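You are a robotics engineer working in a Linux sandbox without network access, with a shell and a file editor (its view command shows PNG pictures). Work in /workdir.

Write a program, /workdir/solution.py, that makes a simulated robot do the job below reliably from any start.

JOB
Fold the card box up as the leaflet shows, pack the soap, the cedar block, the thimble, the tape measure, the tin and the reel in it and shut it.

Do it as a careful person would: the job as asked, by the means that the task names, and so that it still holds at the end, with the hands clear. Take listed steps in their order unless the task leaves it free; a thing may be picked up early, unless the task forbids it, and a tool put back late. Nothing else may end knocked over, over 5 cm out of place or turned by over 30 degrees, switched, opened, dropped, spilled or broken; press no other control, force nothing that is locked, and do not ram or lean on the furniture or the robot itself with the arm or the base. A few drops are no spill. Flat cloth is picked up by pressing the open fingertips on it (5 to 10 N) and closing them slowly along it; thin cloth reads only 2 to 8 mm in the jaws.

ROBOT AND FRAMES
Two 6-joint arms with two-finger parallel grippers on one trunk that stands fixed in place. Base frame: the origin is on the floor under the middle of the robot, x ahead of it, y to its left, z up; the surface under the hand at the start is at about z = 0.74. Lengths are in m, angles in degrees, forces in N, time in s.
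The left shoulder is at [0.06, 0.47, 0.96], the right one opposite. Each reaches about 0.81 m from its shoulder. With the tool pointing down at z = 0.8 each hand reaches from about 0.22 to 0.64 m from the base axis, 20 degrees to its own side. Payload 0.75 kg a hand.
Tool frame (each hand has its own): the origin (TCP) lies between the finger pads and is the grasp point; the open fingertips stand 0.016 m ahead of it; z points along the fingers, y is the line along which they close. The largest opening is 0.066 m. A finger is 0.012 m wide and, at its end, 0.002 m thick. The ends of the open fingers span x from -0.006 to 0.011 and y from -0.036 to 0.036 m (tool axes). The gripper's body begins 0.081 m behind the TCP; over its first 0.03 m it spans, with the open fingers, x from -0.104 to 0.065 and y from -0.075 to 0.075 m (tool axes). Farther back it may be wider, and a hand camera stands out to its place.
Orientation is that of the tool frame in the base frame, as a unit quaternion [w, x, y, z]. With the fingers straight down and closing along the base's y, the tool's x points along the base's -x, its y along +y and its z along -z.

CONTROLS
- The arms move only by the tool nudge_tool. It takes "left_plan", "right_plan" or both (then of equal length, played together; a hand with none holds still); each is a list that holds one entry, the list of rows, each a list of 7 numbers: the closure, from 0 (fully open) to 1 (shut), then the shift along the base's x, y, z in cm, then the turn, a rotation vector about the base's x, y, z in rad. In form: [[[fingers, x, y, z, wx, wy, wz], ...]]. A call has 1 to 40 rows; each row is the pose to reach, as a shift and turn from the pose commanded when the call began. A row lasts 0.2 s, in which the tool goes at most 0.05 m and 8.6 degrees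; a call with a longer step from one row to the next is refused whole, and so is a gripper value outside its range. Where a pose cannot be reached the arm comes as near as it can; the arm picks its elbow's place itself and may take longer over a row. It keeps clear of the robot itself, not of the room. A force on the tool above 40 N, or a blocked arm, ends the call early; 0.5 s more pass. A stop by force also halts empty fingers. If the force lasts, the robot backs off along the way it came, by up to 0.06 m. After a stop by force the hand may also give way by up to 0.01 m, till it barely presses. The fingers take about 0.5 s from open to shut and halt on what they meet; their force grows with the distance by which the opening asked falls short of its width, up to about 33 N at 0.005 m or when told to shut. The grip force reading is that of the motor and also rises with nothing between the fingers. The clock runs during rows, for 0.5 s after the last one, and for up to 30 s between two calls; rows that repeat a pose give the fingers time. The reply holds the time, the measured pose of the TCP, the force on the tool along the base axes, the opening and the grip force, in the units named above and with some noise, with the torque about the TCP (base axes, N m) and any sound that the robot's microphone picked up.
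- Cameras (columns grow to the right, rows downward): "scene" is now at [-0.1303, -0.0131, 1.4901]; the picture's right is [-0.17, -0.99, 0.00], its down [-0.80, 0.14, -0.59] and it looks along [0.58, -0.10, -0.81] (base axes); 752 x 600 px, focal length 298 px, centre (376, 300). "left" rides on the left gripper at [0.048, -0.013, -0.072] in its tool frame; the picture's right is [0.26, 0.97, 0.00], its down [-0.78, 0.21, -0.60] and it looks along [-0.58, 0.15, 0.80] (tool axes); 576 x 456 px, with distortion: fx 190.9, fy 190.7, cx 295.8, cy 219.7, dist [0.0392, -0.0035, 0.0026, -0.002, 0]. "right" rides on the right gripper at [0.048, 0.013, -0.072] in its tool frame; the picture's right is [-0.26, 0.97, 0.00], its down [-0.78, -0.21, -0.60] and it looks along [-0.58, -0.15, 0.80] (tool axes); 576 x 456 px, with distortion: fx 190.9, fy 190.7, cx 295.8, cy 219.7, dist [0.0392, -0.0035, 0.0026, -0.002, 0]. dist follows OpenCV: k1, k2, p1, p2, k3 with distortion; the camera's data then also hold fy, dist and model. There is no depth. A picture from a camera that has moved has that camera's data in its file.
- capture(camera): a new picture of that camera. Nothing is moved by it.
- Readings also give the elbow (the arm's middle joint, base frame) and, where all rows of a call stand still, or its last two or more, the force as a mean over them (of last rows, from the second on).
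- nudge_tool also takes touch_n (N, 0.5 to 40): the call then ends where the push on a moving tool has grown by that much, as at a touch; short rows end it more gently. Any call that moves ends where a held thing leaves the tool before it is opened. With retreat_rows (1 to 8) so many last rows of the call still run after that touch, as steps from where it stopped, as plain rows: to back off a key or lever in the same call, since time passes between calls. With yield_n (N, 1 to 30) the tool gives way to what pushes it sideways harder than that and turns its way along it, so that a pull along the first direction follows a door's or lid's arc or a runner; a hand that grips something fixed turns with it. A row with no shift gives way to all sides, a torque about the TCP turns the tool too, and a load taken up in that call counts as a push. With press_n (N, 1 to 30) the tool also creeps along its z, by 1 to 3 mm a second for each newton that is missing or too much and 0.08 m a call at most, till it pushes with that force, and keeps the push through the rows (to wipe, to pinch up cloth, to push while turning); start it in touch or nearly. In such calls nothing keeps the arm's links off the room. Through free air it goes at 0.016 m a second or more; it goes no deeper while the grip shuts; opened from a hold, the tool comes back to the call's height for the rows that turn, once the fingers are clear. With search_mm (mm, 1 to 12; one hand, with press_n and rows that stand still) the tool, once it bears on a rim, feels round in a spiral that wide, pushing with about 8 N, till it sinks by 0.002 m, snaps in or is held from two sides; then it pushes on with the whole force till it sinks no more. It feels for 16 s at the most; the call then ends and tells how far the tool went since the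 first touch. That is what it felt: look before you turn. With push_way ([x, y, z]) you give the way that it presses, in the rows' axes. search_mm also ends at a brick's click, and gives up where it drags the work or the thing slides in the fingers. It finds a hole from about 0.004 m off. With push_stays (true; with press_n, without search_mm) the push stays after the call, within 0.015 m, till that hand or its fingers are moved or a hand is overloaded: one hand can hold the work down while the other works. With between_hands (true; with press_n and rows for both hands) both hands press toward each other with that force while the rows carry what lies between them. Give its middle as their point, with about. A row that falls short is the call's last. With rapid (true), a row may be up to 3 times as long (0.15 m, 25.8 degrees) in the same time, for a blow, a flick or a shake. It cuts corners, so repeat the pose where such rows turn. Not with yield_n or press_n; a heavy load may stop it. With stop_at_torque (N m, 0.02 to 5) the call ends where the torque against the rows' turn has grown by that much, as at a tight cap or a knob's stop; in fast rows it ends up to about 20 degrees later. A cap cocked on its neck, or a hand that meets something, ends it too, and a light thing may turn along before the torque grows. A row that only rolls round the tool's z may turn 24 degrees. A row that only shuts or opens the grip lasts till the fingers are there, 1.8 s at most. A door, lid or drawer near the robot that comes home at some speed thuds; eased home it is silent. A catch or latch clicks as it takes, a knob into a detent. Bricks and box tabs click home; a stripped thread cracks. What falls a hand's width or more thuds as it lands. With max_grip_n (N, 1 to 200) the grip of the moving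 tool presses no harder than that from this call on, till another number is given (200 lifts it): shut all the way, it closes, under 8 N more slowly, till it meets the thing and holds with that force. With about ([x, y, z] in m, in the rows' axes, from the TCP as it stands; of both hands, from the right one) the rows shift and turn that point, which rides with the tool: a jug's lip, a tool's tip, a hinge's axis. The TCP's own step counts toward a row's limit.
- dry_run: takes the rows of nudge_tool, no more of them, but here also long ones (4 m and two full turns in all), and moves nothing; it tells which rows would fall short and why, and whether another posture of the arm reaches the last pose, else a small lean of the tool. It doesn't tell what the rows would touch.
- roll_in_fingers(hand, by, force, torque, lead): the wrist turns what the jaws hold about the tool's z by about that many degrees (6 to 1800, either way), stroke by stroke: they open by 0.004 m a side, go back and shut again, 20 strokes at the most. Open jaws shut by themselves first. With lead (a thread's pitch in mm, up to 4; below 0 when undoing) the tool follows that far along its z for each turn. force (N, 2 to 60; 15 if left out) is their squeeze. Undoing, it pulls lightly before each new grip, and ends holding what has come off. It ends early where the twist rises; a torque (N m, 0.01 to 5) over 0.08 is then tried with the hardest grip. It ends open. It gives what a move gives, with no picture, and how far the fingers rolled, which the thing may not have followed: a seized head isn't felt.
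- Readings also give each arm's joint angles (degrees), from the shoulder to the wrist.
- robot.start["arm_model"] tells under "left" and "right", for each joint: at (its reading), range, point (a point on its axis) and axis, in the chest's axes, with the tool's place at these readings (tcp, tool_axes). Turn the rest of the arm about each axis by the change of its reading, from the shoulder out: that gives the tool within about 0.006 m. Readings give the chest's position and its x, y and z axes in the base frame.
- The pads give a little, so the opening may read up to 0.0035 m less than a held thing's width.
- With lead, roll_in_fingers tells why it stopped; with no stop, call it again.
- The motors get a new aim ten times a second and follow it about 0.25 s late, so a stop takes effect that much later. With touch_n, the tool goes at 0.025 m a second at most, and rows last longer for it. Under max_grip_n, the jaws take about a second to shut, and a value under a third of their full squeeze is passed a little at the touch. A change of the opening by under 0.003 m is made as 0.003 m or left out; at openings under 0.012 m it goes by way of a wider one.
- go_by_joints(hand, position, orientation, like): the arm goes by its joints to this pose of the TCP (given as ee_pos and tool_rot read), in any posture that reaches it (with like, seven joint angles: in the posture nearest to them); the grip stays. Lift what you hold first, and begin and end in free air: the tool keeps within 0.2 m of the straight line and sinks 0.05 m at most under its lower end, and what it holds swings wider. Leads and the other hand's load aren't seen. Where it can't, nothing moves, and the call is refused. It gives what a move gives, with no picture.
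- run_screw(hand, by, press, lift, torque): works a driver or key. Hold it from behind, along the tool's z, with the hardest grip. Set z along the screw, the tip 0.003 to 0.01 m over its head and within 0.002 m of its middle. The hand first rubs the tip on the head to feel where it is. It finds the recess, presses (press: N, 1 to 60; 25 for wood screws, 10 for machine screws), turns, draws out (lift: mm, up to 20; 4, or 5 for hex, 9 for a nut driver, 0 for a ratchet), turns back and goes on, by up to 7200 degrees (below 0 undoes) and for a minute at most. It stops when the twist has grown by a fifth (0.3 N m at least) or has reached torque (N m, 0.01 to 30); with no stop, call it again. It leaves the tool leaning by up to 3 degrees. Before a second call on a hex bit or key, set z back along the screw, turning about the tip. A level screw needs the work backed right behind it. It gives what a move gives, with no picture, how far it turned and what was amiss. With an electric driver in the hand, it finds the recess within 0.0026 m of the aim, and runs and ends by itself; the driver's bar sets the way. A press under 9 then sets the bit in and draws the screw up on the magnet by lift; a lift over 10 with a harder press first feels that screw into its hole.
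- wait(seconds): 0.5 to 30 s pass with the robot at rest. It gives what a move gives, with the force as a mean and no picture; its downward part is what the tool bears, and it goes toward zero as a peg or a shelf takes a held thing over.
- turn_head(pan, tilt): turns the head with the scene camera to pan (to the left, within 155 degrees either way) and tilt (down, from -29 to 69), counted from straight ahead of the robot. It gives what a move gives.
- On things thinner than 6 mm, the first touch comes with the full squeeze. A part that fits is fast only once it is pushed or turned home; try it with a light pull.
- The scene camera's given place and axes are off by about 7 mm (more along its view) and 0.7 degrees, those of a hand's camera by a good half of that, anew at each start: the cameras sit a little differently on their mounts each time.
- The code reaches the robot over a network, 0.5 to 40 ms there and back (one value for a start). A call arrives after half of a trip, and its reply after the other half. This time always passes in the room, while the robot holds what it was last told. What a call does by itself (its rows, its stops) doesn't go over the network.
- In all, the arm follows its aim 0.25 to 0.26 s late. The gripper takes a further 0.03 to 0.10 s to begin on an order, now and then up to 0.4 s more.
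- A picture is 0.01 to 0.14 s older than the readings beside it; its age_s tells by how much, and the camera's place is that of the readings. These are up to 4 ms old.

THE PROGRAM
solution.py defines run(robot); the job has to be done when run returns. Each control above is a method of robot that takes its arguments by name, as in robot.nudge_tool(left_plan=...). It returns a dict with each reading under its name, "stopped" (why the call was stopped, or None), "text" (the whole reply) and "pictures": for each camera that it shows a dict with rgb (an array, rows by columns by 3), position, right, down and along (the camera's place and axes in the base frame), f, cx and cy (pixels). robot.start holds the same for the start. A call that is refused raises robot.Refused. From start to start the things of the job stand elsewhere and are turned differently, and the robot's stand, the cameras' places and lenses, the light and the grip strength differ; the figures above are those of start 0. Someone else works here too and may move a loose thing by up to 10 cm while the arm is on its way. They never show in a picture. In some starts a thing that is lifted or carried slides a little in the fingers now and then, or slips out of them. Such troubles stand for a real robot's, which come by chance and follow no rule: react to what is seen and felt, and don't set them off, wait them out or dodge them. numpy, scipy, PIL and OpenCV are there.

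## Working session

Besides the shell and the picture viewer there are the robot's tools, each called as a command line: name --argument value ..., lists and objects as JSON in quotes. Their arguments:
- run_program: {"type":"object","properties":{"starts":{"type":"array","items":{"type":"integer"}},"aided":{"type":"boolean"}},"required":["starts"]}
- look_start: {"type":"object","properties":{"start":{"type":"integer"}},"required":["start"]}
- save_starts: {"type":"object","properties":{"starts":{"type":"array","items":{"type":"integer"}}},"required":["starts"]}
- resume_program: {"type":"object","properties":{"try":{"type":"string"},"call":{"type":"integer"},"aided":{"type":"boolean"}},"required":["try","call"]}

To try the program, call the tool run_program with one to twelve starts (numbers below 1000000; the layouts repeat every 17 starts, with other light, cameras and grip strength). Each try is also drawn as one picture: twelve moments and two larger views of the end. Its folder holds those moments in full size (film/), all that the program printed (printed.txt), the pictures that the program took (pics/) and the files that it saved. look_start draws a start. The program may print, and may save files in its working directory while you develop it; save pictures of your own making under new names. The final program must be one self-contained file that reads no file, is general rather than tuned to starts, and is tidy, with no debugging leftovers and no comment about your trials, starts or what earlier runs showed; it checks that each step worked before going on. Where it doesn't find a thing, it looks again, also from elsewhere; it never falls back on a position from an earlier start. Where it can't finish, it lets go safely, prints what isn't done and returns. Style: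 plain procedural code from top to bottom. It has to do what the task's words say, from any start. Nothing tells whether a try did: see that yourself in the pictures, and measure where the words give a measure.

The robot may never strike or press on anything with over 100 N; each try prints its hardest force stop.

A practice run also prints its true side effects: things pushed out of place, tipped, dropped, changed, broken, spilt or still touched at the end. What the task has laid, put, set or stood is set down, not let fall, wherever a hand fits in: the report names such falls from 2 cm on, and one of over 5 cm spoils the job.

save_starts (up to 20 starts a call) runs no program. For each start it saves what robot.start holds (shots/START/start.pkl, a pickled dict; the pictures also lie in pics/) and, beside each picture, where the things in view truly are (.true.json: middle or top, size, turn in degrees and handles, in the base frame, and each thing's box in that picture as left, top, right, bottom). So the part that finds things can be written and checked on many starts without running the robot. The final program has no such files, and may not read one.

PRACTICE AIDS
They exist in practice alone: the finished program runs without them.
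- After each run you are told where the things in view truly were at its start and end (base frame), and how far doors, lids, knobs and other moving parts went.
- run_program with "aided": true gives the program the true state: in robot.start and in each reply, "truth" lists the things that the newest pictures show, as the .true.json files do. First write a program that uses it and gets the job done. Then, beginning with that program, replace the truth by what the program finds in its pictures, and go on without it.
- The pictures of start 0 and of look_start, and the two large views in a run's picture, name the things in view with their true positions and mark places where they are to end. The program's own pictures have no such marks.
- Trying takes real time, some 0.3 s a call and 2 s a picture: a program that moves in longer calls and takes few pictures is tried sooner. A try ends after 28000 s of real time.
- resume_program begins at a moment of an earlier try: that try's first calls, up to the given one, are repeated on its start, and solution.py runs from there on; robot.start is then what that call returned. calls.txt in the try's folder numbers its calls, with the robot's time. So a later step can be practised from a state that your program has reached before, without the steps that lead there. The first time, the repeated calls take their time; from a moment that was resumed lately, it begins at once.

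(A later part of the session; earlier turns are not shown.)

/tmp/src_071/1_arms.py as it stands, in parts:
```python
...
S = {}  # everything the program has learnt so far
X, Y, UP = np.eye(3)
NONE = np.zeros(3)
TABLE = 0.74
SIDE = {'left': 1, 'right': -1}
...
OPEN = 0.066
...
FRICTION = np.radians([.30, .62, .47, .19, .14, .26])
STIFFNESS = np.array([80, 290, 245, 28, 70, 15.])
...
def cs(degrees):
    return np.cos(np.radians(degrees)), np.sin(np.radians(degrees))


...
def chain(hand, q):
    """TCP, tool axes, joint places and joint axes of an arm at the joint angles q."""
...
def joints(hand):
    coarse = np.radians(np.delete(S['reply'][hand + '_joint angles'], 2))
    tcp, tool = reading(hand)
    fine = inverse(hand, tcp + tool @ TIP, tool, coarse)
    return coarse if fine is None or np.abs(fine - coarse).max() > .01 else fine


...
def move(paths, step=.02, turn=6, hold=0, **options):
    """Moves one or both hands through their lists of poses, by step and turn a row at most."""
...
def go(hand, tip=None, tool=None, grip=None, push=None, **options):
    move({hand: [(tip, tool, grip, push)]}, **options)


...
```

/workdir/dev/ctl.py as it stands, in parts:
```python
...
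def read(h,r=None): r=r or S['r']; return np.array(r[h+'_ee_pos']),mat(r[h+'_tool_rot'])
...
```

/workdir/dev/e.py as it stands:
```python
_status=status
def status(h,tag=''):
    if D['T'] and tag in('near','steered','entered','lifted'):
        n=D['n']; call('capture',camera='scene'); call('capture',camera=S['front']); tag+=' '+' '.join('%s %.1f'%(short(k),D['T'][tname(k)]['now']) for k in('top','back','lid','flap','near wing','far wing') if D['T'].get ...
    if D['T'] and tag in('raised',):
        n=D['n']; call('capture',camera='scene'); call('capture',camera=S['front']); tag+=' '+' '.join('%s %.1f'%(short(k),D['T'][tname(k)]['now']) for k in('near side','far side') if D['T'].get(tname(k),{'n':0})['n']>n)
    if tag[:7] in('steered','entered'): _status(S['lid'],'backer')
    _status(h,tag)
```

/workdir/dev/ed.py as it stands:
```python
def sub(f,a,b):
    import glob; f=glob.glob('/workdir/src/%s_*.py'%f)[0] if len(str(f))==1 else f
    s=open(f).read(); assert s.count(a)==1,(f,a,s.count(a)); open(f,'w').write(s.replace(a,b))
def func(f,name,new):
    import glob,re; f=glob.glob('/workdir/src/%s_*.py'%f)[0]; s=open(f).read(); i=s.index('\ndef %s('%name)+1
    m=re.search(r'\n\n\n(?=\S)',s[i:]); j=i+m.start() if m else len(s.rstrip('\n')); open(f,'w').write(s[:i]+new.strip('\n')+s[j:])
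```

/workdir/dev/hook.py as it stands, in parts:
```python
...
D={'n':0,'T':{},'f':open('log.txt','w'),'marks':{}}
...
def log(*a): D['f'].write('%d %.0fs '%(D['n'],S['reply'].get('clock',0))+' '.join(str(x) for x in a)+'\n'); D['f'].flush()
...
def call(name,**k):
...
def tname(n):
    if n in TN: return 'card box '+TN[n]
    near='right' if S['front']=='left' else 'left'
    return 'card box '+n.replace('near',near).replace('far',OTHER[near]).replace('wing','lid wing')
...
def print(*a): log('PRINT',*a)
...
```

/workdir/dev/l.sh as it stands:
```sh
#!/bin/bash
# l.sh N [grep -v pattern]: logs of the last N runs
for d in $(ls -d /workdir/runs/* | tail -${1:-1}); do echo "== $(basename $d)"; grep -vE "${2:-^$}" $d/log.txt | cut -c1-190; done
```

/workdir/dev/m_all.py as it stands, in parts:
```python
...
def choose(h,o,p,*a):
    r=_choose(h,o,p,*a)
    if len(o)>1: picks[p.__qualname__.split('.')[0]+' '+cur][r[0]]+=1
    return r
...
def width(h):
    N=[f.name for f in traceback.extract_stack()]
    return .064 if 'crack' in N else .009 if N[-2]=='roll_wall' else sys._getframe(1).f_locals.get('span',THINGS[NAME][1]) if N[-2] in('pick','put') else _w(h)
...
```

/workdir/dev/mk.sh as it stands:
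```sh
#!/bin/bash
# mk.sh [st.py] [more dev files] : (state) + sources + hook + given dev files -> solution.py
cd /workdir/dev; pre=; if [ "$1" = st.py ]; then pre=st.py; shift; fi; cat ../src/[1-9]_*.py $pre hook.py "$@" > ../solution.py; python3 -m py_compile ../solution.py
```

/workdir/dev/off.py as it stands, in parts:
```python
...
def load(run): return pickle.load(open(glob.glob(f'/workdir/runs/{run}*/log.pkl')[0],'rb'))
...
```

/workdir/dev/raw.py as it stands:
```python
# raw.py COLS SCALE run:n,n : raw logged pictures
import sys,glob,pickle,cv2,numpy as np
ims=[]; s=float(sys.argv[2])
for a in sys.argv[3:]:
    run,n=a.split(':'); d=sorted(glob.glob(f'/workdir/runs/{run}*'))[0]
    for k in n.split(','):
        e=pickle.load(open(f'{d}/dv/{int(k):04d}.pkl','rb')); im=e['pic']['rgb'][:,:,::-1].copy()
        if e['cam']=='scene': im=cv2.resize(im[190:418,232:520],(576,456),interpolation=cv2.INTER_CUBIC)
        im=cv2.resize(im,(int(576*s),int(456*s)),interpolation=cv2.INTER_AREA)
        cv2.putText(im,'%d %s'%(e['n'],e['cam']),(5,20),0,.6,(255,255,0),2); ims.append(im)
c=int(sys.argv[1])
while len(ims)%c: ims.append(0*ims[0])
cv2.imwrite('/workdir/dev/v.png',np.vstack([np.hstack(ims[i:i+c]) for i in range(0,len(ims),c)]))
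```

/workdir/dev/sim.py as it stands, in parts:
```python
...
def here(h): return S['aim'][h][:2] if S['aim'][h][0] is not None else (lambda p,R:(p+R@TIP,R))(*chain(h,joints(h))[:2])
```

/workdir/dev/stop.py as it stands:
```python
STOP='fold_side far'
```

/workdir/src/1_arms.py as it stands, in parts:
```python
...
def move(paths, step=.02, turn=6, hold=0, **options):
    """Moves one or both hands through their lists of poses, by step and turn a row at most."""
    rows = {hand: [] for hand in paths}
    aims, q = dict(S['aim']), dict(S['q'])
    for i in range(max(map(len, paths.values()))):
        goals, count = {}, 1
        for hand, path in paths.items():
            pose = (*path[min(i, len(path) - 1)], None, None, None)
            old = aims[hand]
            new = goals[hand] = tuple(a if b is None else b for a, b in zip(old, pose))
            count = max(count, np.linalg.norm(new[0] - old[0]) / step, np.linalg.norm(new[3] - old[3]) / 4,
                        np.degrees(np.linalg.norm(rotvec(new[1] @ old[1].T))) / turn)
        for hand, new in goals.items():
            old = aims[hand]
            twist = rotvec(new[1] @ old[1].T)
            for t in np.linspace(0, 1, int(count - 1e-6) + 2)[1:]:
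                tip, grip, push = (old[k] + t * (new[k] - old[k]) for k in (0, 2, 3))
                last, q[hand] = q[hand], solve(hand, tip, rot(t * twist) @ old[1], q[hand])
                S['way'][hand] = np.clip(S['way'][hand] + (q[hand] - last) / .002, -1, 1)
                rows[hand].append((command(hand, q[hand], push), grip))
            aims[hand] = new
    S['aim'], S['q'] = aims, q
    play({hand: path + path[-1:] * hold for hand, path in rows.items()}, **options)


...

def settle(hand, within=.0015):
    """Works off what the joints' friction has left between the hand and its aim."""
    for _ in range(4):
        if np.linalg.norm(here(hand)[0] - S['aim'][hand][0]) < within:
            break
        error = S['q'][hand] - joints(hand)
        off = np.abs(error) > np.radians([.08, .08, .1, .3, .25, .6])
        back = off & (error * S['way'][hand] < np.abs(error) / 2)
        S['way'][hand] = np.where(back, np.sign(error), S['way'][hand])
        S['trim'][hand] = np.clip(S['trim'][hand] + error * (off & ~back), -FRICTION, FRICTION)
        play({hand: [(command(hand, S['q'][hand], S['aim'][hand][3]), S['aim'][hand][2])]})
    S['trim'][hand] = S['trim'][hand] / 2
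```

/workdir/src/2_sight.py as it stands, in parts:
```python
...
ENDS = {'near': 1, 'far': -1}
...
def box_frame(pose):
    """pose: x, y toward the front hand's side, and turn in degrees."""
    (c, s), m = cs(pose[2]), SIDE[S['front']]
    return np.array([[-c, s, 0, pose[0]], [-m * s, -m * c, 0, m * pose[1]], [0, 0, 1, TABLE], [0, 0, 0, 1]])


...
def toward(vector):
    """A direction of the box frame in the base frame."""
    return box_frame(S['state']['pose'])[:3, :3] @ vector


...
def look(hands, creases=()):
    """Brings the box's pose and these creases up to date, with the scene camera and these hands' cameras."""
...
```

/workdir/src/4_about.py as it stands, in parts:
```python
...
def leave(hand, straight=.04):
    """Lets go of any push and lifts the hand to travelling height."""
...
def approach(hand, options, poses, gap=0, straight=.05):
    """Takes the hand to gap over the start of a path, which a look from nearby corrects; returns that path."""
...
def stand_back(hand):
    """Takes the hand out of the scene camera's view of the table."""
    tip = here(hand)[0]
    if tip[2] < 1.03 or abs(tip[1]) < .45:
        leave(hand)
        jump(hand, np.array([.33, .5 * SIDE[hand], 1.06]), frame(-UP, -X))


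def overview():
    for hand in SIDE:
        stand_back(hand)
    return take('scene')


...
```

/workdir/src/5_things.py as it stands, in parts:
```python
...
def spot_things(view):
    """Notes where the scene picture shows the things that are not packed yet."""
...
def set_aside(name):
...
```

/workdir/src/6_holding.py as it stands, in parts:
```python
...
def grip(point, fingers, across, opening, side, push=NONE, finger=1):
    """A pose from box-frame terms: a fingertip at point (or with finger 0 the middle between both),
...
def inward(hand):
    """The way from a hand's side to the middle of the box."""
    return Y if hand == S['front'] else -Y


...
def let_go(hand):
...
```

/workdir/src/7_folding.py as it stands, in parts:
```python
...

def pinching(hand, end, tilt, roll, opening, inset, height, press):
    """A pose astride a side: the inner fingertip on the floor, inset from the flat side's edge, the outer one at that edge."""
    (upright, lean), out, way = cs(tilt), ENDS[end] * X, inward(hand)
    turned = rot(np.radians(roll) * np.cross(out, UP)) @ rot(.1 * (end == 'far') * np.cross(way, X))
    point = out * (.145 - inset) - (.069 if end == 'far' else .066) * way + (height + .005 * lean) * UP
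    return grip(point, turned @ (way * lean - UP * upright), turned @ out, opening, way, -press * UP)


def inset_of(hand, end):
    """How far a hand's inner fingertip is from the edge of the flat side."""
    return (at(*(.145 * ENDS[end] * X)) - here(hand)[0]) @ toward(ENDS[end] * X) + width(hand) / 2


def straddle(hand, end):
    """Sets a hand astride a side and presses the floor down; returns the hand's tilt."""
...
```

```bash
cd /workdir; cat runs/085*/log.txt | grep -v "chose" | cut -c1-200 | head -40
```

```text
212 304s look r 0.94 0.464 0.043 -2.6 err -6 3 -0.6 | 
219 313s look l 0.93 0.464 0.041 -2.4 err -6 1 -0.4 | 
225 319s look lr 0.80 0.381 0.035 -1.7 err -6 0 0.3 | 
229 321s look lr 0.67 0.357 0.038 -0.5 err -5 3 0.5 | 
236 332s look r 0.92 0.355 0.037 -0.3 err -5 2 -0.3 | 
247 344s look l 0.97 0.356 0.038 -0.0 err -4 2 -0.0 | 
255 358s    closed r tip [-112.6  -67.1    2. ] err [ 2.2 -3.  -0.9] F [-1.  2. 14.] w 0.0612 f 5.6
255 358s    closed l tip [-113.1   66.8    2.3] err [ 1.6  1.1 -0.6] F [-3. -4. 14.] w 0.0614 f 6.4
257 366s    rolled r tip [-92.  -71.6   3. ] err [ 15.7  -5.4 -13. ] F [0. 1. 8.] w 0.0 f 20.5
259 366s    raised fS 0.0 l tip [-90.9  70.1   3.1] err [ 17.3   3.9 -13. ] F [1. 1. 8.] w 0.0 f 25.9
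267 376s look r 0.90 0.355 0.039 -1.7 err -6 1 0.3 | 
274 385s look l 0.96 0.357 0.040 -1.4 err -4 2 0.6 | 
279 396s    closed r tip [-114.5  -68.6    2.2] err [-0.2 -4.6 -0.7] F [-2.  1. 13.] w 0.0559 f 6.4
279 396s    closed l tip [-113.7   67.7    2.3] err [ 2.8  2.  -0.6] F [ 1.  0. 15.] w 0.0598 f 6.7
281 404s    rolled r tip [-95.3 -71.9   3.2] err [ 14.6  -5.5 -11.7] F [ 3. -2.  9.] w 0.0 f 0.1
283 404s    raised fS 0.0 l tip [-92.4  70.1   2.8] err [ 16.5   3.9 -13. ] F [ 2.  2. 11.] w 0.0 f 11.9
291 414s look r 0.91 0.351 0.038 -0.9 err -6 1 0.1 | 
299 424s look l 0.98 0.352 0.039 -0.6 err -5 2 0.4 | 
307 437s    closed r tip [-112.3  -66.1    2. ] err [ 2.7 -2.1 -0.9] F [-2.  1. 16.] w 0.0614 f 7.1
307 437s    closed l tip [-112.9   67.2    2. ] err [ 2.2  1.5 -0.9] F [-1. -1. 13.] w 0.0616 f 6.0
309 445s    rolled r tip [-90.6 -71.5   3.2] err [ 16.9  -5.4 -12.9] F [ 2. -1.  9.] w 0.0 f 0.0
311 445s    raised fS 0.0 l tip [-91.   69.5   3.3] err [ 17.1   3.3 -12.9] F [ 3.  1. 11.] w 0.0 f 0.0
```

```bash
cd /workdir; cat > dev/t.py <<'EOF'
def crack(end):
    for hand in SIDE: let_go(hand)
    stand_back(S['lid'])
    tilts = {hand: straddle(hand, end) for hand in (S['front'], S['lid'])}
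    for Q,r0,P,H in ((11,-2,21,0),(11,-3.5,21,0),(14,-3.5,21,0),(9,-3.5,21,0),(18,-3.5,26,0),(11,-2,14,0)):
        log('--- Q r0 P',Q,r0,P)
        move({h:[(None,None,0.,NONE),pinching(h,end,t,-5,OPEN,.06,.010,0)] for h,t in tilts.items()},step=.003,turn=3)
        look(SIDE)
        move({h:[pinching(h,end,t,-5,OPEN,.06,.006,3),pinching(h,end,t,-5,OPEN,.065,.006,2)] for h,t in tilts.items()},step=.002)
        move({h:[pinching(h,end,t,r0,OPEN,inset_of(h,end),.003,p) for p in (8,P)] for h,t in tilts.items()},step=.002,turn=2)
        move({hand: [(None, None, 1.)] for hand in SIDE}, max_grip_n=Q)
        w={h:width(h) for h in SIDE}; ins={h:inset_of(h,end) for h in SIDE}
        for roll in (None,-1,1,3,6,9,13,18,25):
            if roll is not None:
                move({h:[(lambda p:(p[0],p[1],1.,p[3]))(pinching(h,end,t,roll,w[h]-.004*(roll/25)**2,ins[h],.003,P))] for h,t in tilts.items()},turn=3)
            n=D['n']; call('capture',camera=S['front']); t=D['T'][tname(end+' side')]
            B=box_frame(S['state']['pose'])[:3,:3]
            log('roll',roll,'side',t['now'] if t['n']>n else '?',*['| %s w %.1f f %.1f r %.1f z %.1f F %s'%(h[0],1000*width(h),S['reply'][h+'_finger_force'],np.degrees(np.arcsin(here(h)[1][2,1]*np.sign(here(h)[1][:,1]@toward(ENDS[end]*X)))),1000*(here(h)[0][2]-TABLE),np.round(B.T@S['reply'][h+'_force'])) for h in (S['front'],S['lid'])])
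            if max(map(width,SIDE))<.05: break
        else: break
    move({hand: [(None, None, .05, NONE)] for hand in SIDE})
    raise SystemExit
EOF
dev/mk.sh st.py e.py t.py stop.py
```

```text
(no output)
```

resume_program --try "083_start6" --call 208 --aided true

```text
start 6: the program ran to its end; ended at 431 s after 106 calls; force stops 0; side effects: none; picture: runs/086_start6/film.png
truly, at the start (base frame, m): card box middle [0.452, -0.073, 0.741], turned 12.0 degrees; soap middle [0.428, 0.318, 0.75], turned 37.0 degrees; card box inside top [0.452, -0.071, 0.743], turned 12.0 degrees; cedar block middle [0.617, -0.493, 0.749], turned -94.0 degrees; thimble middle [0.487, -0.321, 0.751], turned 158.0 degrees; tape measure middle [0.703, -0.363, 0.748], turned 53.0 degrees; tin middle [0.392, 0.415, 0.749], turned 146.0 degrees; reel middle [0.343, 0.308, 0.752], turned -77.0 degrees; card box left lid wing middle [0.301, 0.109, 0.741], turned to 0.0 degrees (shut 90.0, open 0.0); card box lid middle [0.41, 0.129, 0.741], turned to 0.0 degrees (shut 90.0, open 0.0); card box left back ear middle [0.313, 0.005, 0.741], turned to 0.0 degrees (shut 90.0, open 0.0); card box lid flap middle [0.391, 0.223, 0.741], turned to 0.0 degrees (shut 90.0, open 0.0); card box back wall middle [0.431, 0.03, 0.741], turned to -0.0 degrees (shut 90.0, open 0.0); card box left side middle [0.334, -0.098, 0.741], turned to 0.0 degrees (shut 90.0, open 0.0); card box left front ear middle [0.356, -0.203, 0.741], turned to -0.0 degrees (shut 90.0, open 0.0); card box right lid wing middle [0.518, 0.154, 0.741], turned to 0.0 degrees (shut 90.0, open 0.0)
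truly, at the end (base frame, m): card box middle [0.324, -0.023, 0.742], turned -7.0 degrees; soap middle [0.476, 0.403, 0.75], turned 0.0 degrees; card box inside top [0.324, -0.021, 0.743], turned -7.0 degrees; thimble middle [0.483, -0.398, 0.751], turned 158.0 degrees; tape measure middle [0.703, -0.363, 0.748], turned 53.0 degrees; tin middle [0.392, 0.415, 0.749], turned 146.0 degrees; card box right back ear middle [0.457, 0.066, 0.742], turned to 0.8 degrees (shut 90.0, open 0.0); card box right front ear middle [0.431, -0.145, 0.742], turned to 0.1 degrees (shut 90.0, open 0.0); card box right side middle [0.444, -0.038, 0.742], turned to 0.0 degrees (shut 90.0, open 0.0); card box back wall middle [0.337, 0.082, 0.741], turned to 0.0 degrees (shut 90.0, open 0.0); card box right lid wing middle [0.459, 0.171, 0.742], turned to 0.0 degrees (shut 90.0, open 0.0); card box front wall middle [0.311, -0.128, 0.742], turned to -0.0 degrees (shut 90.0, open 0.0); card box wall top middle [0.308, -0.155, 0.742], turned to 0.1 degrees (shut 90.0, open 0.0); card box inner wall middle [0.305, -0.182, 0.742], turned to -0.0 degrees (shut 90.0, open 0.0); card box lid middle [0.349, 0.182, 0.741], turned to 0.0 degrees (shut 90.0, open 0.0); card box left back ear middle [0.237, 0.094, 0.765], turned to -1.0 degrees (shut 90.0, open 0.0)
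truly, parts that move: card box left lid wing turns from 90 (shut) to 0 (open) degrees: 0 at the start, 0 to 0 on the way, 0 at the end; card box lid turns from 90 (shut) to 0 (open) degrees: 0 at the start, 0 to 0 on the way, 0 at the end; card box left back ear turns from 90 (shut) to 0 (open) degrees: 0 at the start, -1 to 0 on the way, -1 at the end; card box lid flap turns from 90 (shut) to 0 (open) degrees: 0 at the start, 0 to 0 on the way, 0 at the end; card box back wall turns from 90 (shut) to 0 (open) degrees: -0 at the start, -0 to -0 on the way, 0 at the end; card box left side turns from 90 (shut) to 0 (open) degrees: 0 at the start, 0 to 81.1 on the way, 80.5 at the end; card box left front ear turns from 90 (shut) to 0 (open) degrees: -0 at the start, -1 to -0 on the way, -0.9 at the end; card box right lid wing turns from 90 (shut) to 0 (open) degrees: 0 at the start, 0 to 0 on the way, 0 at the end
```

```bash
cd /workdir; cat runs/086*/log.txt | grep -v "chose\|look" | cut -c1-200 | head -70
```

```text
249 348s --- Q r0 P 11 -2 21
257 359s roll None side -0.0 | r w 44.4 f 10.4 r -1.3 z 1.9 F [-3. -2. 14.] | l w 48.5 f 9.7 r -1.5 z 2.4 F [-4. -3. 15.]
257 359s --- Q r0 P 11 -3.5 21
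265 371s roll None side 0.1 | r w 55.4 f 9.3 r -2.6 z 1.5 F [-5.  3. 15.] | l w 55.9 f 9.5 r -2.8 z 1.7 F [-2. -2. 17.]
267 372s roll -1 side -0.0 | r w 50.4 f 3.8 r -0.4 z 2.9 F [-3.  1. 14.] | l w 55.2 f 9.4 r -1.1 z 2.6 F [-1. -1. 15.]
269 373s roll 1 side 0.0 | r w 34.5 f 2.8 r 0.4 z 2.8 F [ 3. -2. 18.] | l w 42.1 f 1.8 r 0.2 z 3.0 F [ 4.  3. 19.]
269 373s --- Q r0 P 14 -3.5 21
277 385s roll None side 0.4 | r w 49.9 f 13.1 r -2.7 z 1.6 F [-3.  1. 13.] | l w 54.5 f 11.3 r -2.8 z 1.8 F [-2. -1. 16.]
279 386s roll -1 side -0.0 | r w 44.4 f 12.0 r -0.7 z 1.8 F [-2.  0. 15.] | l w 52.9 f 13.5 r -0.9 z 2.7 F [-1.  0. 15.]
281 387s roll 1 side -0.0 | r w 39.1 f 11.1 r 0.8 z 2.4 F [ 2. -2. 16.] | l w 36.6 f 5.5 r 0.1 z 3.1 F [ 5.  4. 18.]
281 387s --- Q r0 P 9 -3.5 21
289 400s roll None side 0.0 | r w 56.6 f 5.9 r -2.7 z 1.3 F [-2.  1. 17.] | l w 56.4 f 7.5 r -2.8 z 1.9 F [-1.  1. 23.]
291 401s roll -1 side -0.0 | r w 55.2 f 5.8 r -0.9 z 2.5 F [-3.  2. 15.] | l w 55.2 f 9.5 r -0.9 z 2.8 F [-1. -0. 17.]
293 403s roll 1 side -0.0 | r w 38.6 f 4.4 r 0.2 z 2.7 F [ 2. -1. 17.] | l w 40.3 f 5.3 r 0.1 z 3.1 F [ 6.  5. 20.]
293 403s --- Q r0 P 18 -3.5 26
301 415s roll None side 0.0 | r w 44.9 f 16.1 r -2.8 z 1.2 F [-1. -1. 19.] | l w 55.0 f 16.1 r -2.7 z 1.9 F [-2. -1. 19.]
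303 416s roll -1 side -0.0 | r w 44.4 f 15.2 r -1.0 z 1.5 F [-0. -0. 20.] | l w 54.5 f 16.5 r -1.4 z 2.4 F [-5. -4. 18.]
305 417s roll 1 side -0.1 | r w 37.5 f 10.7 r 0.7 z 2.6 F [ 1. -2. 21.] | l w 31.5 f 6.8 r -0.1 z 2.9 F [ 5.  3. 22.]
305 417s --- Q r0 P 11 -2 14
313 430s roll None side -0.0 | r w 0.0 f 25.9 r -1.1 z 3.3 F [-1. -1.  7.] | l w 43.9 f 9.4 r -1.9 z 1.7 F [-1. -0. 12.]
```

```bash
cd /workdir; cat > /tmp/e1.py <<'EOF'
exec(open('dev/ed.py').read())
func(7,'pinching','''def pinching(hand, end, tilt, roll, opening, inset, height, press):
    """A pose astride a side: the inner fingertip on the floor, inset from the flat side's edge, the outer one at that edge."""
    (c, s), (upright, lean), out, way = cs(roll), cs(tilt), ENDS[end] * X, inward(hand)
    point = out * (.145 - inset) - .066 * way + (height + .005 * lean) * UP
    return grip(point, (out * s - UP * c) * upright + way * lean, out * c + UP * s, opening, way, -press * UP)
''')
func(7,'straddle','''def straddle(hand, end, tilts, roll):
    """Sets a hand astride a side, so that it can go on to this roll, and presses the floor down; returns its tilt."""
    def poses(tilt):
        return [pinching(hand, end, tilt, *terms)
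                for terms in ((-5, OPEN, .06, .006, 3), (-5, OPEN, .065, .006, 2), (roll, .056, .06, .003, 0))]

    tilt = choose(hand, tilts, poses)[0]
    move({hand: approach(hand, [tilt], poses, .008)[:2]}, step=.002)
    move({hand: [pinching(hand, end, tilt, -2, OPEN, inset_of(hand, end), .003, 4)]}, step=.002, turn=2)
    bear_down(hand, 19)
    return tilt
''')
func(7,'crack','''def crack(end):
    """Starts a side's fold.  The front hand pinches its bare edge against a finger on the floor and lifts it a little,
    so that the lid hand gets a deeper hold of the same kind, with which it bends the side up."""
    first, second = S['front'], S['lid']

    def pinch(hand, rolls):
        go(hand, grip=1., max_grip_n=11)
        status(hand, 'closed')
        poses = (pinching(hand, end, tilts[hand], roll, width(hand) - .006 * (roll / 26)**2, inset_of(hand, end), .003, 19)
                 for roll in rolls)
        return [(tip, tool, 1., push) for tip, tool, _, push in poses]

    for hand in SIDE:
        let_go(hand)
    stand_back(second)
    tilts = {first: straddle(first, end, (6, 9, 12, 15, 3), 10), second: straddle(second, end, (15, 18, 12, 21, 25), 26)}
    move({first: pinch(first, (0, 2, 4, 6, 7.5, 7.5)), second: [()] * 5 + [(None, None, 1.)]}, max_grip_n=11)
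    status(first, 'pinched')
    path = pinch(second, range(2, 27, 3))
    go(first, grip=.05, push=-4 * UP)
    move({second: path})
    call('wait', seconds=3)
    status(second, 'raised')
    S['state'][end + ' side'] = 18 * (width(second) > .035)
    go(second, grip=.05, push=NONE)
    for hand in (second, first):
        leave(hand, .07)
''')
sub(1,"pose = (*path[min(i, len(path) - 1)], None, None, None)","pose = (*path[min(i, len(path) - 1)], None, None, None, None)")
sub(1,'''def settle(hand''','''def bear_down(hand, press):
    """Presses on something that does not give way, against the whole friction of the joints."""
    tcp, _, places, axes = chain(hand, S['q'][hand])
    S['way'][hand] = np.clip(np.cross(axes, tcp - places) @ (-press * UP) / (FRICTION * STIFFNESS), -1, 1)
    go(hand, push=-press * UP)


def settle(hand''')
EOF
python3 /tmp/e1.py; for s in 6 7; do python3 dev/m_all.py $s 2>&1 | cut -c1-250 | grep -E "^[0-9]|strad|Error" | grep -v " ok "; done; cat > dev/t.py <<'EOF'
_crack=crack
def crack(end):
    D['k']=D.get('k',0)+1
    if D['k']>3: raise SystemExit
    _crack(end)
EOF
sed -i "s/tag in('raised',)/tag in('raised','pinched')/" dev/e.py; dev/mk.sh st.py e.py t.py stop.py
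```

```text
3 soap not packed [] [ 0.405  0.01  -1.726] 0.25200000000000006 0.6540000000000004
straddle near {6: 17, 15: 17}
straddle far {6: 17, 15: 17}
3 front a joint of the right arm is at its end ['fold_front', 'move', 'command'] [0.41  0.011 0.734] 0.25200000000000006 0.6540000000000004
straddle near {6: 17, 15: 17}
straddle far {6: 17, 15: 17}
```

resume_program --try "083_start6" --call 208 --aided true

```text
start 6: the program ran to its end; ended at 438 s after 96 calls; force stops 0; side effects: none; picture: runs/087_start6/film.png
truly, at the start (base frame, m): card box middle [0.452, -0.073, 0.741], turned 12.0 degrees; soap middle [0.428, 0.318, 0.75], turned 37.0 degrees; card box inside top [0.452, -0.071, 0.743], turned 12.0 degrees; cedar block middle [0.617, -0.493, 0.749], turned -94.0 degrees; thimble middle [0.487, -0.321, 0.751], turned 158.0 degrees; tape measure middle [0.703, -0.363, 0.748], turned 53.0 degrees; tin middle [0.392, 0.415, 0.749], turned 146.0 degrees; reel middle [0.343, 0.308, 0.752], turned -77.0 degrees; card box left lid wing middle [0.301, 0.109, 0.741], turned to 0.0 degrees (shut 90.0, open 0.0); card box lid middle [0.41, 0.129, 0.741], turned to 0.0 degrees (shut 90.0, open 0.0); card box left back ear middle [0.313, 0.005, 0.741], turned to 0.0 degrees (shut 90.0, open 0.0); card box lid flap middle [0.391, 0.223, 0.741], turned to 0.0 degrees (shut 90.0, open 0.0); card box back wall middle [0.431, 0.03, 0.741], turned to -0.0 degrees (shut 90.0, open 0.0); card box left side middle [0.334, -0.098, 0.741], turned to 0.0 degrees (shut 90.0, open 0.0); card box left front ear middle [0.356, -0.203, 0.741], turned to -0.0 degrees (shut 90.0, open 0.0); card box right lid wing middle [0.518, 0.154, 0.741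], turned to 0.0 degrees (shut 90.0, open 0.0)
truly, at the end (base frame, m): card box middle [0.347, -0.041, 0.741], turned 1.0 degrees; soap middle [0.476, 0.403, 0.75], turned 0.0 degrees; card box inside top [0.346, -0.04, 0.743], turned 1.0 degrees; cedar block middle [0.617, -0.493, 0.749], turned -94.0 degrees; thimble middle [0.483, -0.398, 0.751], turned 158.0 degrees; tape measure middle [0.703, -0.363, 0.748], turned 53.0 degrees; tin middle [0.392, 0.415, 0.749], turned 146.0 degrees; reel middle [0.569, 0.403, 0.752], turned -87.0 degrees; card box lid flap middle [0.34, 0.261, 0.742], turned to 0.0 degrees (shut 90.0, open 0.0); card box inner wall middle [0.35, -0.201, 0.742], turned to -0.0 degrees (shut 90.0, open 0.0)
truly, parts that move: card box left lid wing turns from 90 (shut) to 0 (open) degrees: 0 at the start, 0 to 0 on the way, 0 at the end; card box lid turns from 90 (shut) to 0 (open) degrees: 0 at the start, 0 to 0 on the way, -0 at the end; card box left back ear turns from 90 (shut) to 0 (open) degrees: 0 at the start, -1 to 0 on the way, -1 at the end; card box lid flap turns from 90 (shut) to 0 (open) degrees: 0 at the start, 0 to 0 on the way, 0 at the end; card box back wall turns from 90 (shut) to 0 (open) degrees: -0 at the start, -0.1 to -0 on the way, 0 at the end; card box left side turns from 90 (shut) to 0 (open) degrees: 0 at the start, 0 to 81.1 on the way, 80.7 at the end; card box left front ear turns from 90 (shut) to 0 (open) degrees: -0 at the start, -1 to -0 on the way, -0.9 at the end; card box right lid wing turns from 90 (shut) to 0 (open) degrees: 0 at the start, 0 to 0.1 on the way, 0.1 at the end
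```

```bash
cd /workdir; cat runs/087*/log.txt | grep -v "chose\|| $" | cut -c1-200 | head -40
```

```text
259 360s    closed r tip [-112.5  -66.9    1. ] err [ 2.5 -2.1 -1.4] F [-2.  3. 20.] w 0.061 f 9.6
262 366s    pinched fS 12.5 r tip [-111.5  -67.3    6.5] err [ 0.5 -1.3 -1. ] F [-7.  5. 12.] w 0.0603 f 9.5
263 367s    closed l tip [-113.1   67.9    2.3] err [ 3.8  1.9 -0.9] F [ 0. -0. 21.] w 0.0582 f 9.6
268 375s    raised fS 39.8 l tip [-107.9   73.3   13.6] err [-0.4  7.3 -2.1] F [-3. -2. 11.] w 0.0444 f 9.2
291 408s    lag 2 r tip [-53.3 -40.1  33.4] err [-0.7 -0.1  0.6] F [-8.  2. -0.] w 0.0313 f 2.7
293 423s    peak r tip [-51.9 -41.1  33.6] err [ 0.7 -1.1  0.7] F [-5. -0.  0.] w 0.0311 f 1.7
299 430s look r 0.88 0.346 0.045 -1.3 err -4 3 -0.3 | fS 81(80)
299 430s MARK fold_side far
299 430s PRINT Not done: "STOP" and the steps after it.  Packed: nothing.
```

```bash
cd /workdir; sed -n '1,400p' runs/083_start13/log.txt | awk '$1>=28 && $1<=47' | cut -c1-160; echo; awk '$1>=28 && $1<=42' runs/082_start13/log.txt | cut -c1-160; echo; grep -n "tin" runs/081_start1/log.txt | head -8 | cut -c1-170; ls runs/083_start13/dv | head -30 | tr '\n' ' '; python3 dev/raw.py 3 0.8 083_start13:32 082_start13:32 083_start13:46
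```

```text
28 31s MARK calibrate
29 31s locate soap scene [ 0.514  0.408 97.731] err [ 8.6 -5.2] -3  
29 31s locate reel scene [   0.655    0.089 -177.884] err [12.3 -3.6]   
29 31s locate tin scene [ 0.298  0.387 45.235] err [ 9.3 -6. ]   
29 31s locate cedar block scene [ 0.367 -0.332 49.236] err [10.3 -3.7] 0  
32 37s locate reel left [  0.656   0.086 156.763] err [13.3 -7.1]   
36 45s PRINT clear table: the reel is not in the fingers
44 56s look l 0.93 0.455 0.070 -14.1 err 8 -5 -0.1 | 
46 59s locate soap scene [ 0.514  0.407 97.005] err [ 9.  -5.6] -4  
46 59s locate reel scene [ 0.67   0.033 86.058] err [ 6.4 -4.2]   
46 59s locate tin scene [ 0.298  0.387 45.432] err [ 9.4 -6. ]   
46 59s locate cedar block scene [ 0.367 -0.332 48.031] err [10.4 -4.1] -1  

28 31s MARK calibrate
29 31s locate soap scene [ 0.514  0.408 95.387] err [ 9.1 -5. ] -6  
29 31s locate reel scene [   0.657    0.09  -175.385] err [14.  -3.1]   
29 31s locate tin scene [   0.299    0.387 -136.156] err [10.  -6.2]   
29 31s locate cedar block scene [ 0.369 -0.332 49.603] err [11.9 -3.8] 1  
32 38s locate reel left [  0.657   0.087 157.721] err [14.5 -6.4]   

8:55 79s locate tin left [  0.647   0.113 165.997] err [ 0.6 -2.3]   
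9:59 85s locate tin left [   0.646    0.114 -172.457] err [-0.5 -0.9]   
10:63 94s PRINT clear table: the tin is not in the fingers
0006.pkl 0008.pkl 0010.pkl 0012.pkl 0014.pkl 0016.pkl 0019.pkl 0021.pkl 0023.pkl 0025.pkl 0027.pkl 0029.pkl 0032.pkl 0043.pkl 0044.pkl 0046.pkl 0049.pkl 0062.pkl 0077.pkl 0080.pkl 0081.pkl 0090.pkl 0091.pkl 0095.pkl 0096.pkl 0097.pkl 0099.pkl 0100.pkl 0101.pkl 0107.pkl 
```

View /workdir/dev/v.png

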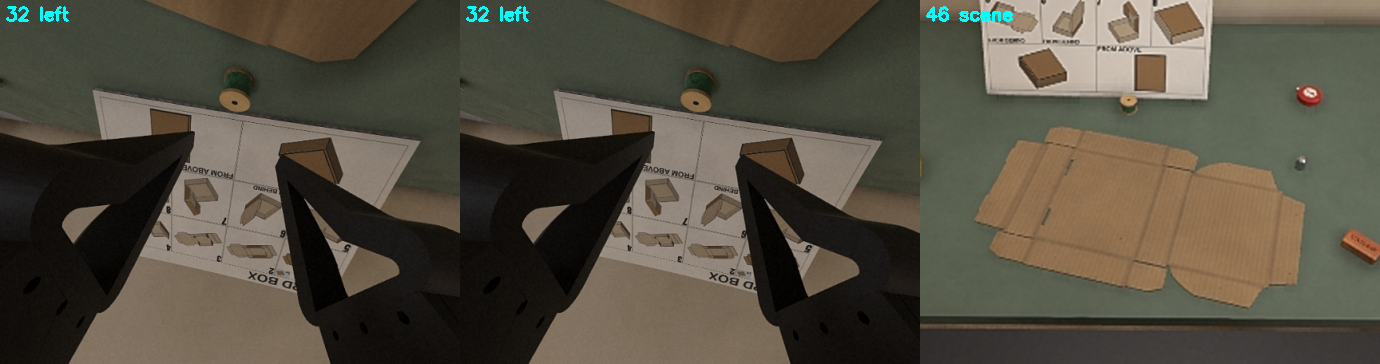

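```bash
cd /workdir; head -22 runs/081_start1/log.txt | cut -c1-150; ls runs/081_start1/dv | sed -n '12,24p' | tr '\n' ' '; python3 - <<'EOF'
import pickle,glob
for f in sorted(glob.glob('/workdir/runs/081_start1/dv/*.pkl'))[11:22]:
    e=pickle.load(open(f,'rb')); print(e['n'],e['cam'],[(t['centre'],t['yaw']) for t in e['truth'] if t['name']=='tin'])
EOF
```

```text
28 31s MARK calibrate
29 31s locate cedar block scene [  0.413  -0.492 133.214] err [-8.   3.4] -2  
29 31s locate tape measure scene [ 0.529 -0.478 75.885] err [-11.6   2.8]   
32 38s locate soap left [  0.487   0.215 139.176] err [-2.8 -1. ] -1  
39 55s    put soap l tip [-175.  -377.2    5.5] err [ 2.2 -0.7 -0.5] F [ 1. -2.  6.] w 0.0353 f 8.5
44 60s locate reel left [   0.334    0.229 -160.103] err [-1.  1.]   
50 73s    put reel l tip [ -30.8 -418.1    4.6] err [ 1.6 -2.  -1.4] F [-0.  0.  0.] w 0.0266 f 7.8
55 79s locate tin left [  0.647   0.113 165.997] err [ 0.6 -2.3]   
59 85s locate tin left [   0.646    0.114 -172.457] err [-0.5 -0.9]   
63 94s PRINT clear table: the tin is not in the fingers
71 103s look l 0.92 0.413 -0.010 15.4 err -5 1 -0.6 | 
73 106s locate cedar block scene [  0.413  -0.491 134.307] err [-8.2  3.5] -1  
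73 106s locate tape measure scene [ 0.529 -0.478 68.014] err [-11.6   2.8]   
76 110s locate thimble right [  0.296  -0.311 155.198] err [-3.4  2.1]   
86 125s    put thimble r tip [225.2 344.5   4.2] err [ 3.4  0.8 -1.8] F [-1. -0.  1.] w 0.0171 f 9.6
90 129s locate cedar block scene [  0.413  -0.492 133.171] err [-8.   3.3] -2  
90 129s locate tape measure scene [ 0.529 -0.478 59.889] err [-11.7   3.2]   
90 129s locate thimble scene [ 0.286 -0.4   86.829] err [-7.2  4.1]   
90 129s MARK clear_table
90 129s    chose pin 25
94 133s look l 0.97 0.414 -0.010 15.3 err -4 1 -0.7 | 
97 136s    chose pin 25
0029.pkl 0032.pkl 0044.pkl 0055.pkl 0059.pkl 0070.pkl 0071.pkl 0073.pkl 0076.pkl 0090.pkl 0093.pkl 0094.pkl 0100.pkl 29 scene [([0.646, 0.115, 0.749], 18.0)]
32 left [([0.646, 0.115, 0.749], 18.0)]
44 left [([0.646, 0.115, 0.749], 18.0)]
55 left [([0.646, 0.115, 0.749], 18.0)]
59 left [([0.646, 0.115, 0.749], 18.0)]
70 scene [([0.737, 0.117, 0.749], 20.0)]
71 left [([0.737, 0.117, 0.749], 20.0)]
73 scene [([0.737, 0.117, 0.749], 20.0)]
76 right [([0.737, 0.117, 0.749], 20.0)]
90 scene [([0.737, 0.117, 0.749], 20.0)]
93 scene [([0.737, 0.117, 0.749], 20.0)]
```

```bash
cd /workdir; python3 dev/raw.py 4 0.7 081_start1:29,55,59,73; cat runs/081_start1/calls.txt | sed -n '55,66p' | cut -c1-100
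```

```text
55 79.4 s capture
56 81.0 s nudge_tool
57 84.2 s go_by_joints
58 85.3 s nudge_tool
59 85.3 s capture
60 87.1 s nudge_tool
61 87.8 s nudge_tool
62 89.0 s nudge_tool
63 93.9 s nudge_tool
64 95.0 s nudge_tool
65 96.5 s nudge_tool
66 98.1 s nudge_tool
```

View /workdir/dev/v.png

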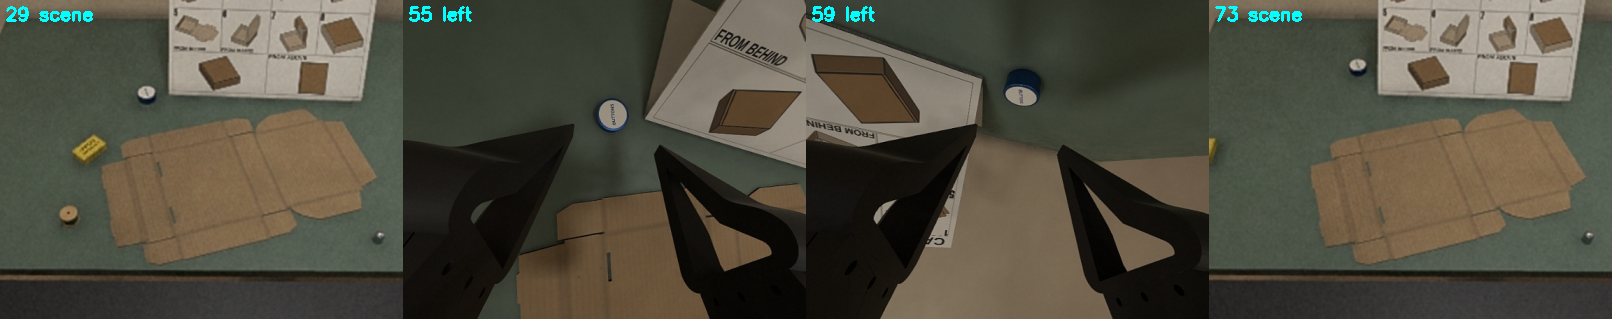

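```bash
cd /workdir; cat > dev/t.py <<'EOF'
_go=go
def go(hand,*a,**k):
    if sys._getframe(1).f_code.co_name!='pick': return _go(hand,*a,**k)
    name=sys._getframe(1).f_locals['name']
    def rep(tag):
        call('capture',camera=hand); call('capture',camera='scene'); p,R=here(hand)
        log(tag,name,D['T'][name]['centre'],'est',S['spots'][name][:2],'tip',p,'aim',S['aim'][hand][0],'z',R[:,2],'x',R[:,0],'F',S['reply'][hand+'_force'],'w',width(hand))
    if a: rep('before')
    _go(hand,*a,**k); rep('after')
import sys
def clear_table():
    spot_things(overview())
    for name,(x,y,_) in list(S['spots'].items()):
        if x>.6 and abs(y)<.365: set_aside(name)
    raise SystemExit
EOF
dev/mk.sh e.py t.py
```

```text
(no output)
```

run_program --starts '[1,13]' --aided true

```text
start 1: the program ran to its end; ended at 55 s after 48 calls; force stops 0; side effects: none; picture: runs/088_start1/film.png
truly, at the start (base frame, m): card box middle [0.418, -0.011, 0.741], turned -164.0 degrees; soap middle [0.49, 0.216, 0.75], turned 140.0 degrees; card box inside top [0.418, -0.013, 0.743], turned -164.0 degrees; cedar block middle [0.421, -0.495, 0.749], turned 135.0 degrees; thimble middle [0.299, -0.313, 0.751], turned -119.0 degrees; tape measure middle [0.541, -0.481, 0.748], turned 35.0 degrees; tin middle [0.646, 0.115, 0.749], turned 18.0 degrees; reel middle [0.335, 0.228, 0.752], turned 76.0 degrees; card box wall top middle [0.381, 0.117, 0.741], turned to -0.0 degrees (shut 90.0, open 0.0); card box front wall middle [0.389, 0.091, 0.741], turned to -0.0 degrees (shut 90.0, open 0.0); card box inner wall middle [0.374, 0.143, 0.741], turned to 0.0 degrees (shut 90.0, open 0.0); card box right front ear middle [0.272, 0.059, 0.741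], turned to -0.0 degrees (shut 90.0, open 0.0); card box right side middle [0.302, -0.044, 0.741], turned to 0.0 degrees (shut 90.0, open 0.0); card box right lid wing middle [0.368, -0.243, 0.741], turned to 0.0 degrees (shut 90.0, open 0.0); card box left front ear middle [0.504, 0.125, 0.741], turned to -0.0 degrees (shut 90.0, open 0.0); card box right back ear middle [0.33, -0.145, 0.741], turned to 0.0 degrees (shut 90.0, open 0.0)
truly, at the end (base frame, m): card box middle [0.418, -0.011, 0.741], turned -164.0 degrees; soap middle [0.49, 0.216, 0.75], turned 140.0 degrees; card box inside top [0.418, -0.013, 0.743], turned -164.0 degrees; cedar block middle [0.421, -0.495, 0.749], turned 135.0 degrees; thimble middle [0.299, -0.313, 0.751], turned -119.0 degrees; tape measure middle [0.541, -0.481, 0.748], turned 35.0 degrees; tin middle [0.62, 0.402, 0.749], turned 52.0 degrees; reel middle [0.335, 0.228, 0.752], turned 76.0 degrees; card box left front ear middle [0.504, 0.125, 0.741], turned to -0.0 degrees (shut 90.0, open 0.0); card box inner wall middle [0.374, 0.143, 0.741], turned to 0.0 degrees (shut 90.0, open 0.0); card box wall top middle [0.381, 0.117, 0.741], turned to -0.0 degrees (shut 90.0, open 0.0); card box front wall middle [0.389, 0.091, 0.741], turned to -0.0 degrees (shut 90.0, open 0.0); card box left side middle [0.534, 0.022, 0.741], turned to 0.0 degrees (shut 90.0, open 0.0); card box lid flap middle [0.5, -0.302, 0.741], turned to 0.0 degrees (shut 90.0, open 0.0); card box right lid wing middle [0.368, -0.243, 0.741], turned to 0.0 degrees (shut 90.0, open 0.0)
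truly, parts that move: card box wall top turns from 90 (shut) to 0 (open) degrees: -0 at the start, -0 to -0 on the way, -0 at the end; card box front wall turns from 90 (shut) to 0 (open) degrees: -0 at the start, -0 to -0 on the way, -0 at the end; card box inner wall turns from 90 (shut) to 0 (open) degrees: 0 at the start, 0 to 0 on the way, 0 at the end; card box right front ear turns from 90 (shut) to 0 (open) degrees: -0 at the start, -0 to -0 on the way, -0 at the end; card box right side turns from 90 (shut) to 0 (open) degrees: 0 at the start, 0 to 0 on the way, 0 at the end; card box right lid wing turns from 90 (shut) to 0 (open) degrees: 0 at the start, 0 to 0 on the way, 0 at the end; card box left front ear turns from 90 (shut) to 0 (open) degrees: -0 at the start, -0 to -0 on the way, -0 at the end; card box right back ear turns from 90 (shut) to 0 (open) degrees: 0 at the start, 0 to 0 on the way, 0 at the end

start 13: the program ran to its end; ended at 83 s after 73 calls; force stops 0; side effects: none; picture: runs/088_start13/film.png
truly, at the start (base frame, m): card box middle [0.447, 0.075, 0.741], turned 166.0 degrees; soap middle [0.505, 0.413, 0.75], turned 101.0 degrees; card box inside top [0.446, 0.073, 0.743], turned 166.0 degrees; cedar block middle [0.357, -0.328, 0.749], turned -131.0 degrees; thimble middle [0.526, -0.262, 0.751], turned -92.0 degrees; tape measure middle [0.698, -0.305, 0.748], turned 48.0 degrees; tin middle [0.289, 0.393, 0.749], turned 140.0 degrees; reel middle [0.643, 0.093, 0.752], turned 53.0 degrees; card box lid middle [0.397, -0.125, 0.741], turned to 0.0 degrees (shut 90.0, open 0.0); card box lid flap middle [0.374, -0.219, 0.741], turned to 0.0 degrees (shut 90.0, open 0.0); card box right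 lid wing middle [0.289, -0.102, 0.741], turned to 0.0 degrees (shut 90.0, open 0.0); card box right front ear middle [0.356, 0.208, 0.741], turned to -0.0 degrees (shut 90.0, open 0.0); card box left lid wing middle [0.503, -0.155, 0.741], turned to 0.0 degrees (shut 90.0, open 0.0); card box back wall middle [0.421, -0.028, 0.741], turned to -0.0 degrees (shut 90.0, open 0.0); card box wall top middle [0.479, 0.204, 0.741], turned to -0.0 degrees (shut 90.0, open 0.0); card box front wall middle [0.472, 0.177, 0.741], turned to -0.0 degrees (shut 90.0, open 0.0)
truly, at the end (base frame, m): card box middle [0.447, 0.075, 0.741], turned 166.0 degrees; soap middle [0.505, 0.413, 0.75], turned 101.0 degrees; card box inside top [0.446, 0.073, 0.743], turned 166.0 degrees; cedar block middle [0.357, -0.328, 0.749], turned -131.0 degrees; thimble middle [0.526, -0.262, 0.751], turned -92.0 degrees; tape measure middle [0.612, -0.396, 0.748], turned 47.0 degrees; tin middle [0.289, 0.393, 0.749], turned 140.0 degrees; reel middle [0.411, 0.428, 0.752], turned 66.0 degrees; card box inner wall middle [0.485, 0.23, 0.741], turned to 0.0 degrees (shut 90.0, open 0.0); card box right front ear middle [0.356, 0.208, 0.741], turned to -0.0 degrees (shut 90.0, open 0.0); card box wall top middle [0.479, 0.204, 0.741], turned to -0.0 degrees (shut 90.0, open 0.0); card box left lid wing middle [0.503, -0.155, 0.741], turned to 0.0 degrees (shut 90.0, open 0.0); card box front wall middle [0.472, 0.177, 0.741], turned to -0.0 degrees (shut 90.0, open 0.0); card box lid flap middle [0.374, -0.219, 0.741], turned to 0.0 degrees (shut 90.0, open 0.0); drum shell middle [0.565, -0.72, 0.802], turned -90.0 degrees; card box right side middle [0.33, 0.104, 0.741], turned to 0.0 degrees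 (shut 90.0, open 0.0)
truly, parts that move: card box lid turns from 90 (shut) to 0 (open) degrees: 0 at the start, 0 to 0 on the way, 0 at the end; card box lid flap turns from 90 (shut) to 0 (open) degrees: 0 at the start, 0 to 0 on the way, 0 at the end; card box right lid wing turns from 90 (shut) to 0 (open) degrees: 0 at the start, 0 to 0 on the way, 0 at the end; card box right front ear turns from 90 (shut) to 0 (open) degrees: -0 at the start, -0 to -0 on the way, -0 at the end; card box left lid wing turns from 90 (shut) to 0 (open) degrees: 0 at the start, 0 to 0 on the way, 0 at the end; card box back wall turns from 90 (shut) to 0 (open) degrees: -0 at the start, -0 to -0 on the way, -0 at the end; card box wall top turns from 90 (shut) to 0 (open) degrees: -0 at the start, -0 to -0 on the way, -0 at the end; card box front wall turns from 90 (shut) to 0 (open) degrees: -0 at the start, -0 to -0 on the way, -0 at the end
```

```bash
cd /workdir; dev/l.sh 2 "scene|chose" | cut -c1-250; grep -h "before\|after" runs/088*/log.txt | cut -c175-260
```

```text
== 088_start1
28 31s MARK calibrate
32 36s locate tin left [  0.646   0.113 163.649] err [ 0.5 -1.9]   
37 40s before tin [0.646, 0.115, 0.749] est [0.646 0.113] tip [0.637 0.112 0.765] aim [0.637 0.113 0.765] z [ 0.616 -0.    -0.787] x [ 0.787 -0.007  0.616] F [4.1, -2.7, 0.6] w 0.0661
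40 41s after tin [0.646, 0.115, 0.749] est [0.646 0.113] tip [0.649 0.113 0.752] aim [0.649 0.113 0.749] z [ 0.618  0.    -0.786] x [0.786 0.001 0.618] F [-4.5, 3.2, 1.8] w 0.0661
43 44s after tin [0.647, 0.115, 0.75] est [0.646 0.113] tip [0.65  0.114 0.751] aim [0.649 0.113 0.749] z [ 0.614 -0.002 -0.789] x [0.789 0.    0.614] F [-3.7, 1.7, 1.3] w 0.0413
46 52s    put tin l tip [-310.4 -342.7   11.3] err [-0.7 -1.1  2.2] F [ 3. -2.  4.] w 0.0413 f 9.5
== 088_start13
28 31s MARK calibrate
32 36s locate reel left [  0.659   0.086 115.203] err [16.1 -7.3]   
36 42s locate reel left [  0.656   0.087 152.795] err [12.7 -6.4]   
40 45s before reel [0.643, 0.093, 0.752] est [0.656 0.087] tip [0.645 0.09  0.763] aim [0.645 0.09  0.764] z [ 0.683 -0.181 -0.708] x [ 0.684 -0.184  0.706] F [1.0, -0.4, 0.5] w 0.0562
43 46s after reel [0.643, 0.093, 0.752] est [0.656 0.087] tip [0.659 0.086 0.752] aim [0.658 0.086 0.75 ] z [ 0.687 -0.183 -0.704] x [ 0.68  -0.181  0.711] F [-3.2, 3.4, 1.5] w 0.0562
46 49s after reel [0.643, 0.093, 0.752] est [0.656 0.087] tip [0.66  0.086 0.752] aim [0.658 0.086 0.75 ] z [ 0.684 -0.187 -0.705] x [ 0.682 -0.18   0.709] F [-1.4, 1.4, 1.7] w 0.0281
50 58s    put reel l tip [ 111.2 -336.8    9.8] err [-1.2  0.8  0.3] F [ 1. -1.  3.] w 0.0265 f 8.4
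55 65s locate tape measure right [  0.706  -0.309 124.7  ] err [ 8.4 -4.2]   
59 68s before tape measure [0.698, -0.305, 0.748] est [ 0.706 -0.309] tip [ 0.698 -0.309  0.763] aim [ 0.698 -0.309  0.764] z [ 0.498 -0.002 -0.867] x [ 0.867 -0.007  0.498] F [-4.8, -0.6, 1
62 69s after tape measure [0.698, -0.305, 0.748] est [ 0.706 -0.309] tip [ 0.708 -0.309  0.748] aim [ 0.708 -0.309  0.746] z [ 0.5   -0.001 -0.866] x [ 0.866 -0.008  0.5  ] F [-5.3, -0.8, 0.
65 72s after tape measure [0.698, -0.305, 0.749] est [ 0.706 -0.309] tip [ 0.71  -0.31   0.748] aim [ 0.708 -0.309  0.746] z [ 0.5    0.002 -0.866] x [ 0.866 -0.003  0.5  ] F [-1.8, -1.3, 1.
71 80s    put tape measure r tip [-276.6  416.     7.9] err [-0.5  0.4  1.4] F [3. 1. 2.] w 0.0449 f 8.5
 w 0.0661
.0661
0413
] w 0.0562
 w 0.0562
 w 0.0281
F [-4.8, -0.6, 1.3] w 0.0659
 [-5.3, -0.8, 0.5] w 0.0659
 [-1.8, -1.3, 1.6] w 0.0449
```

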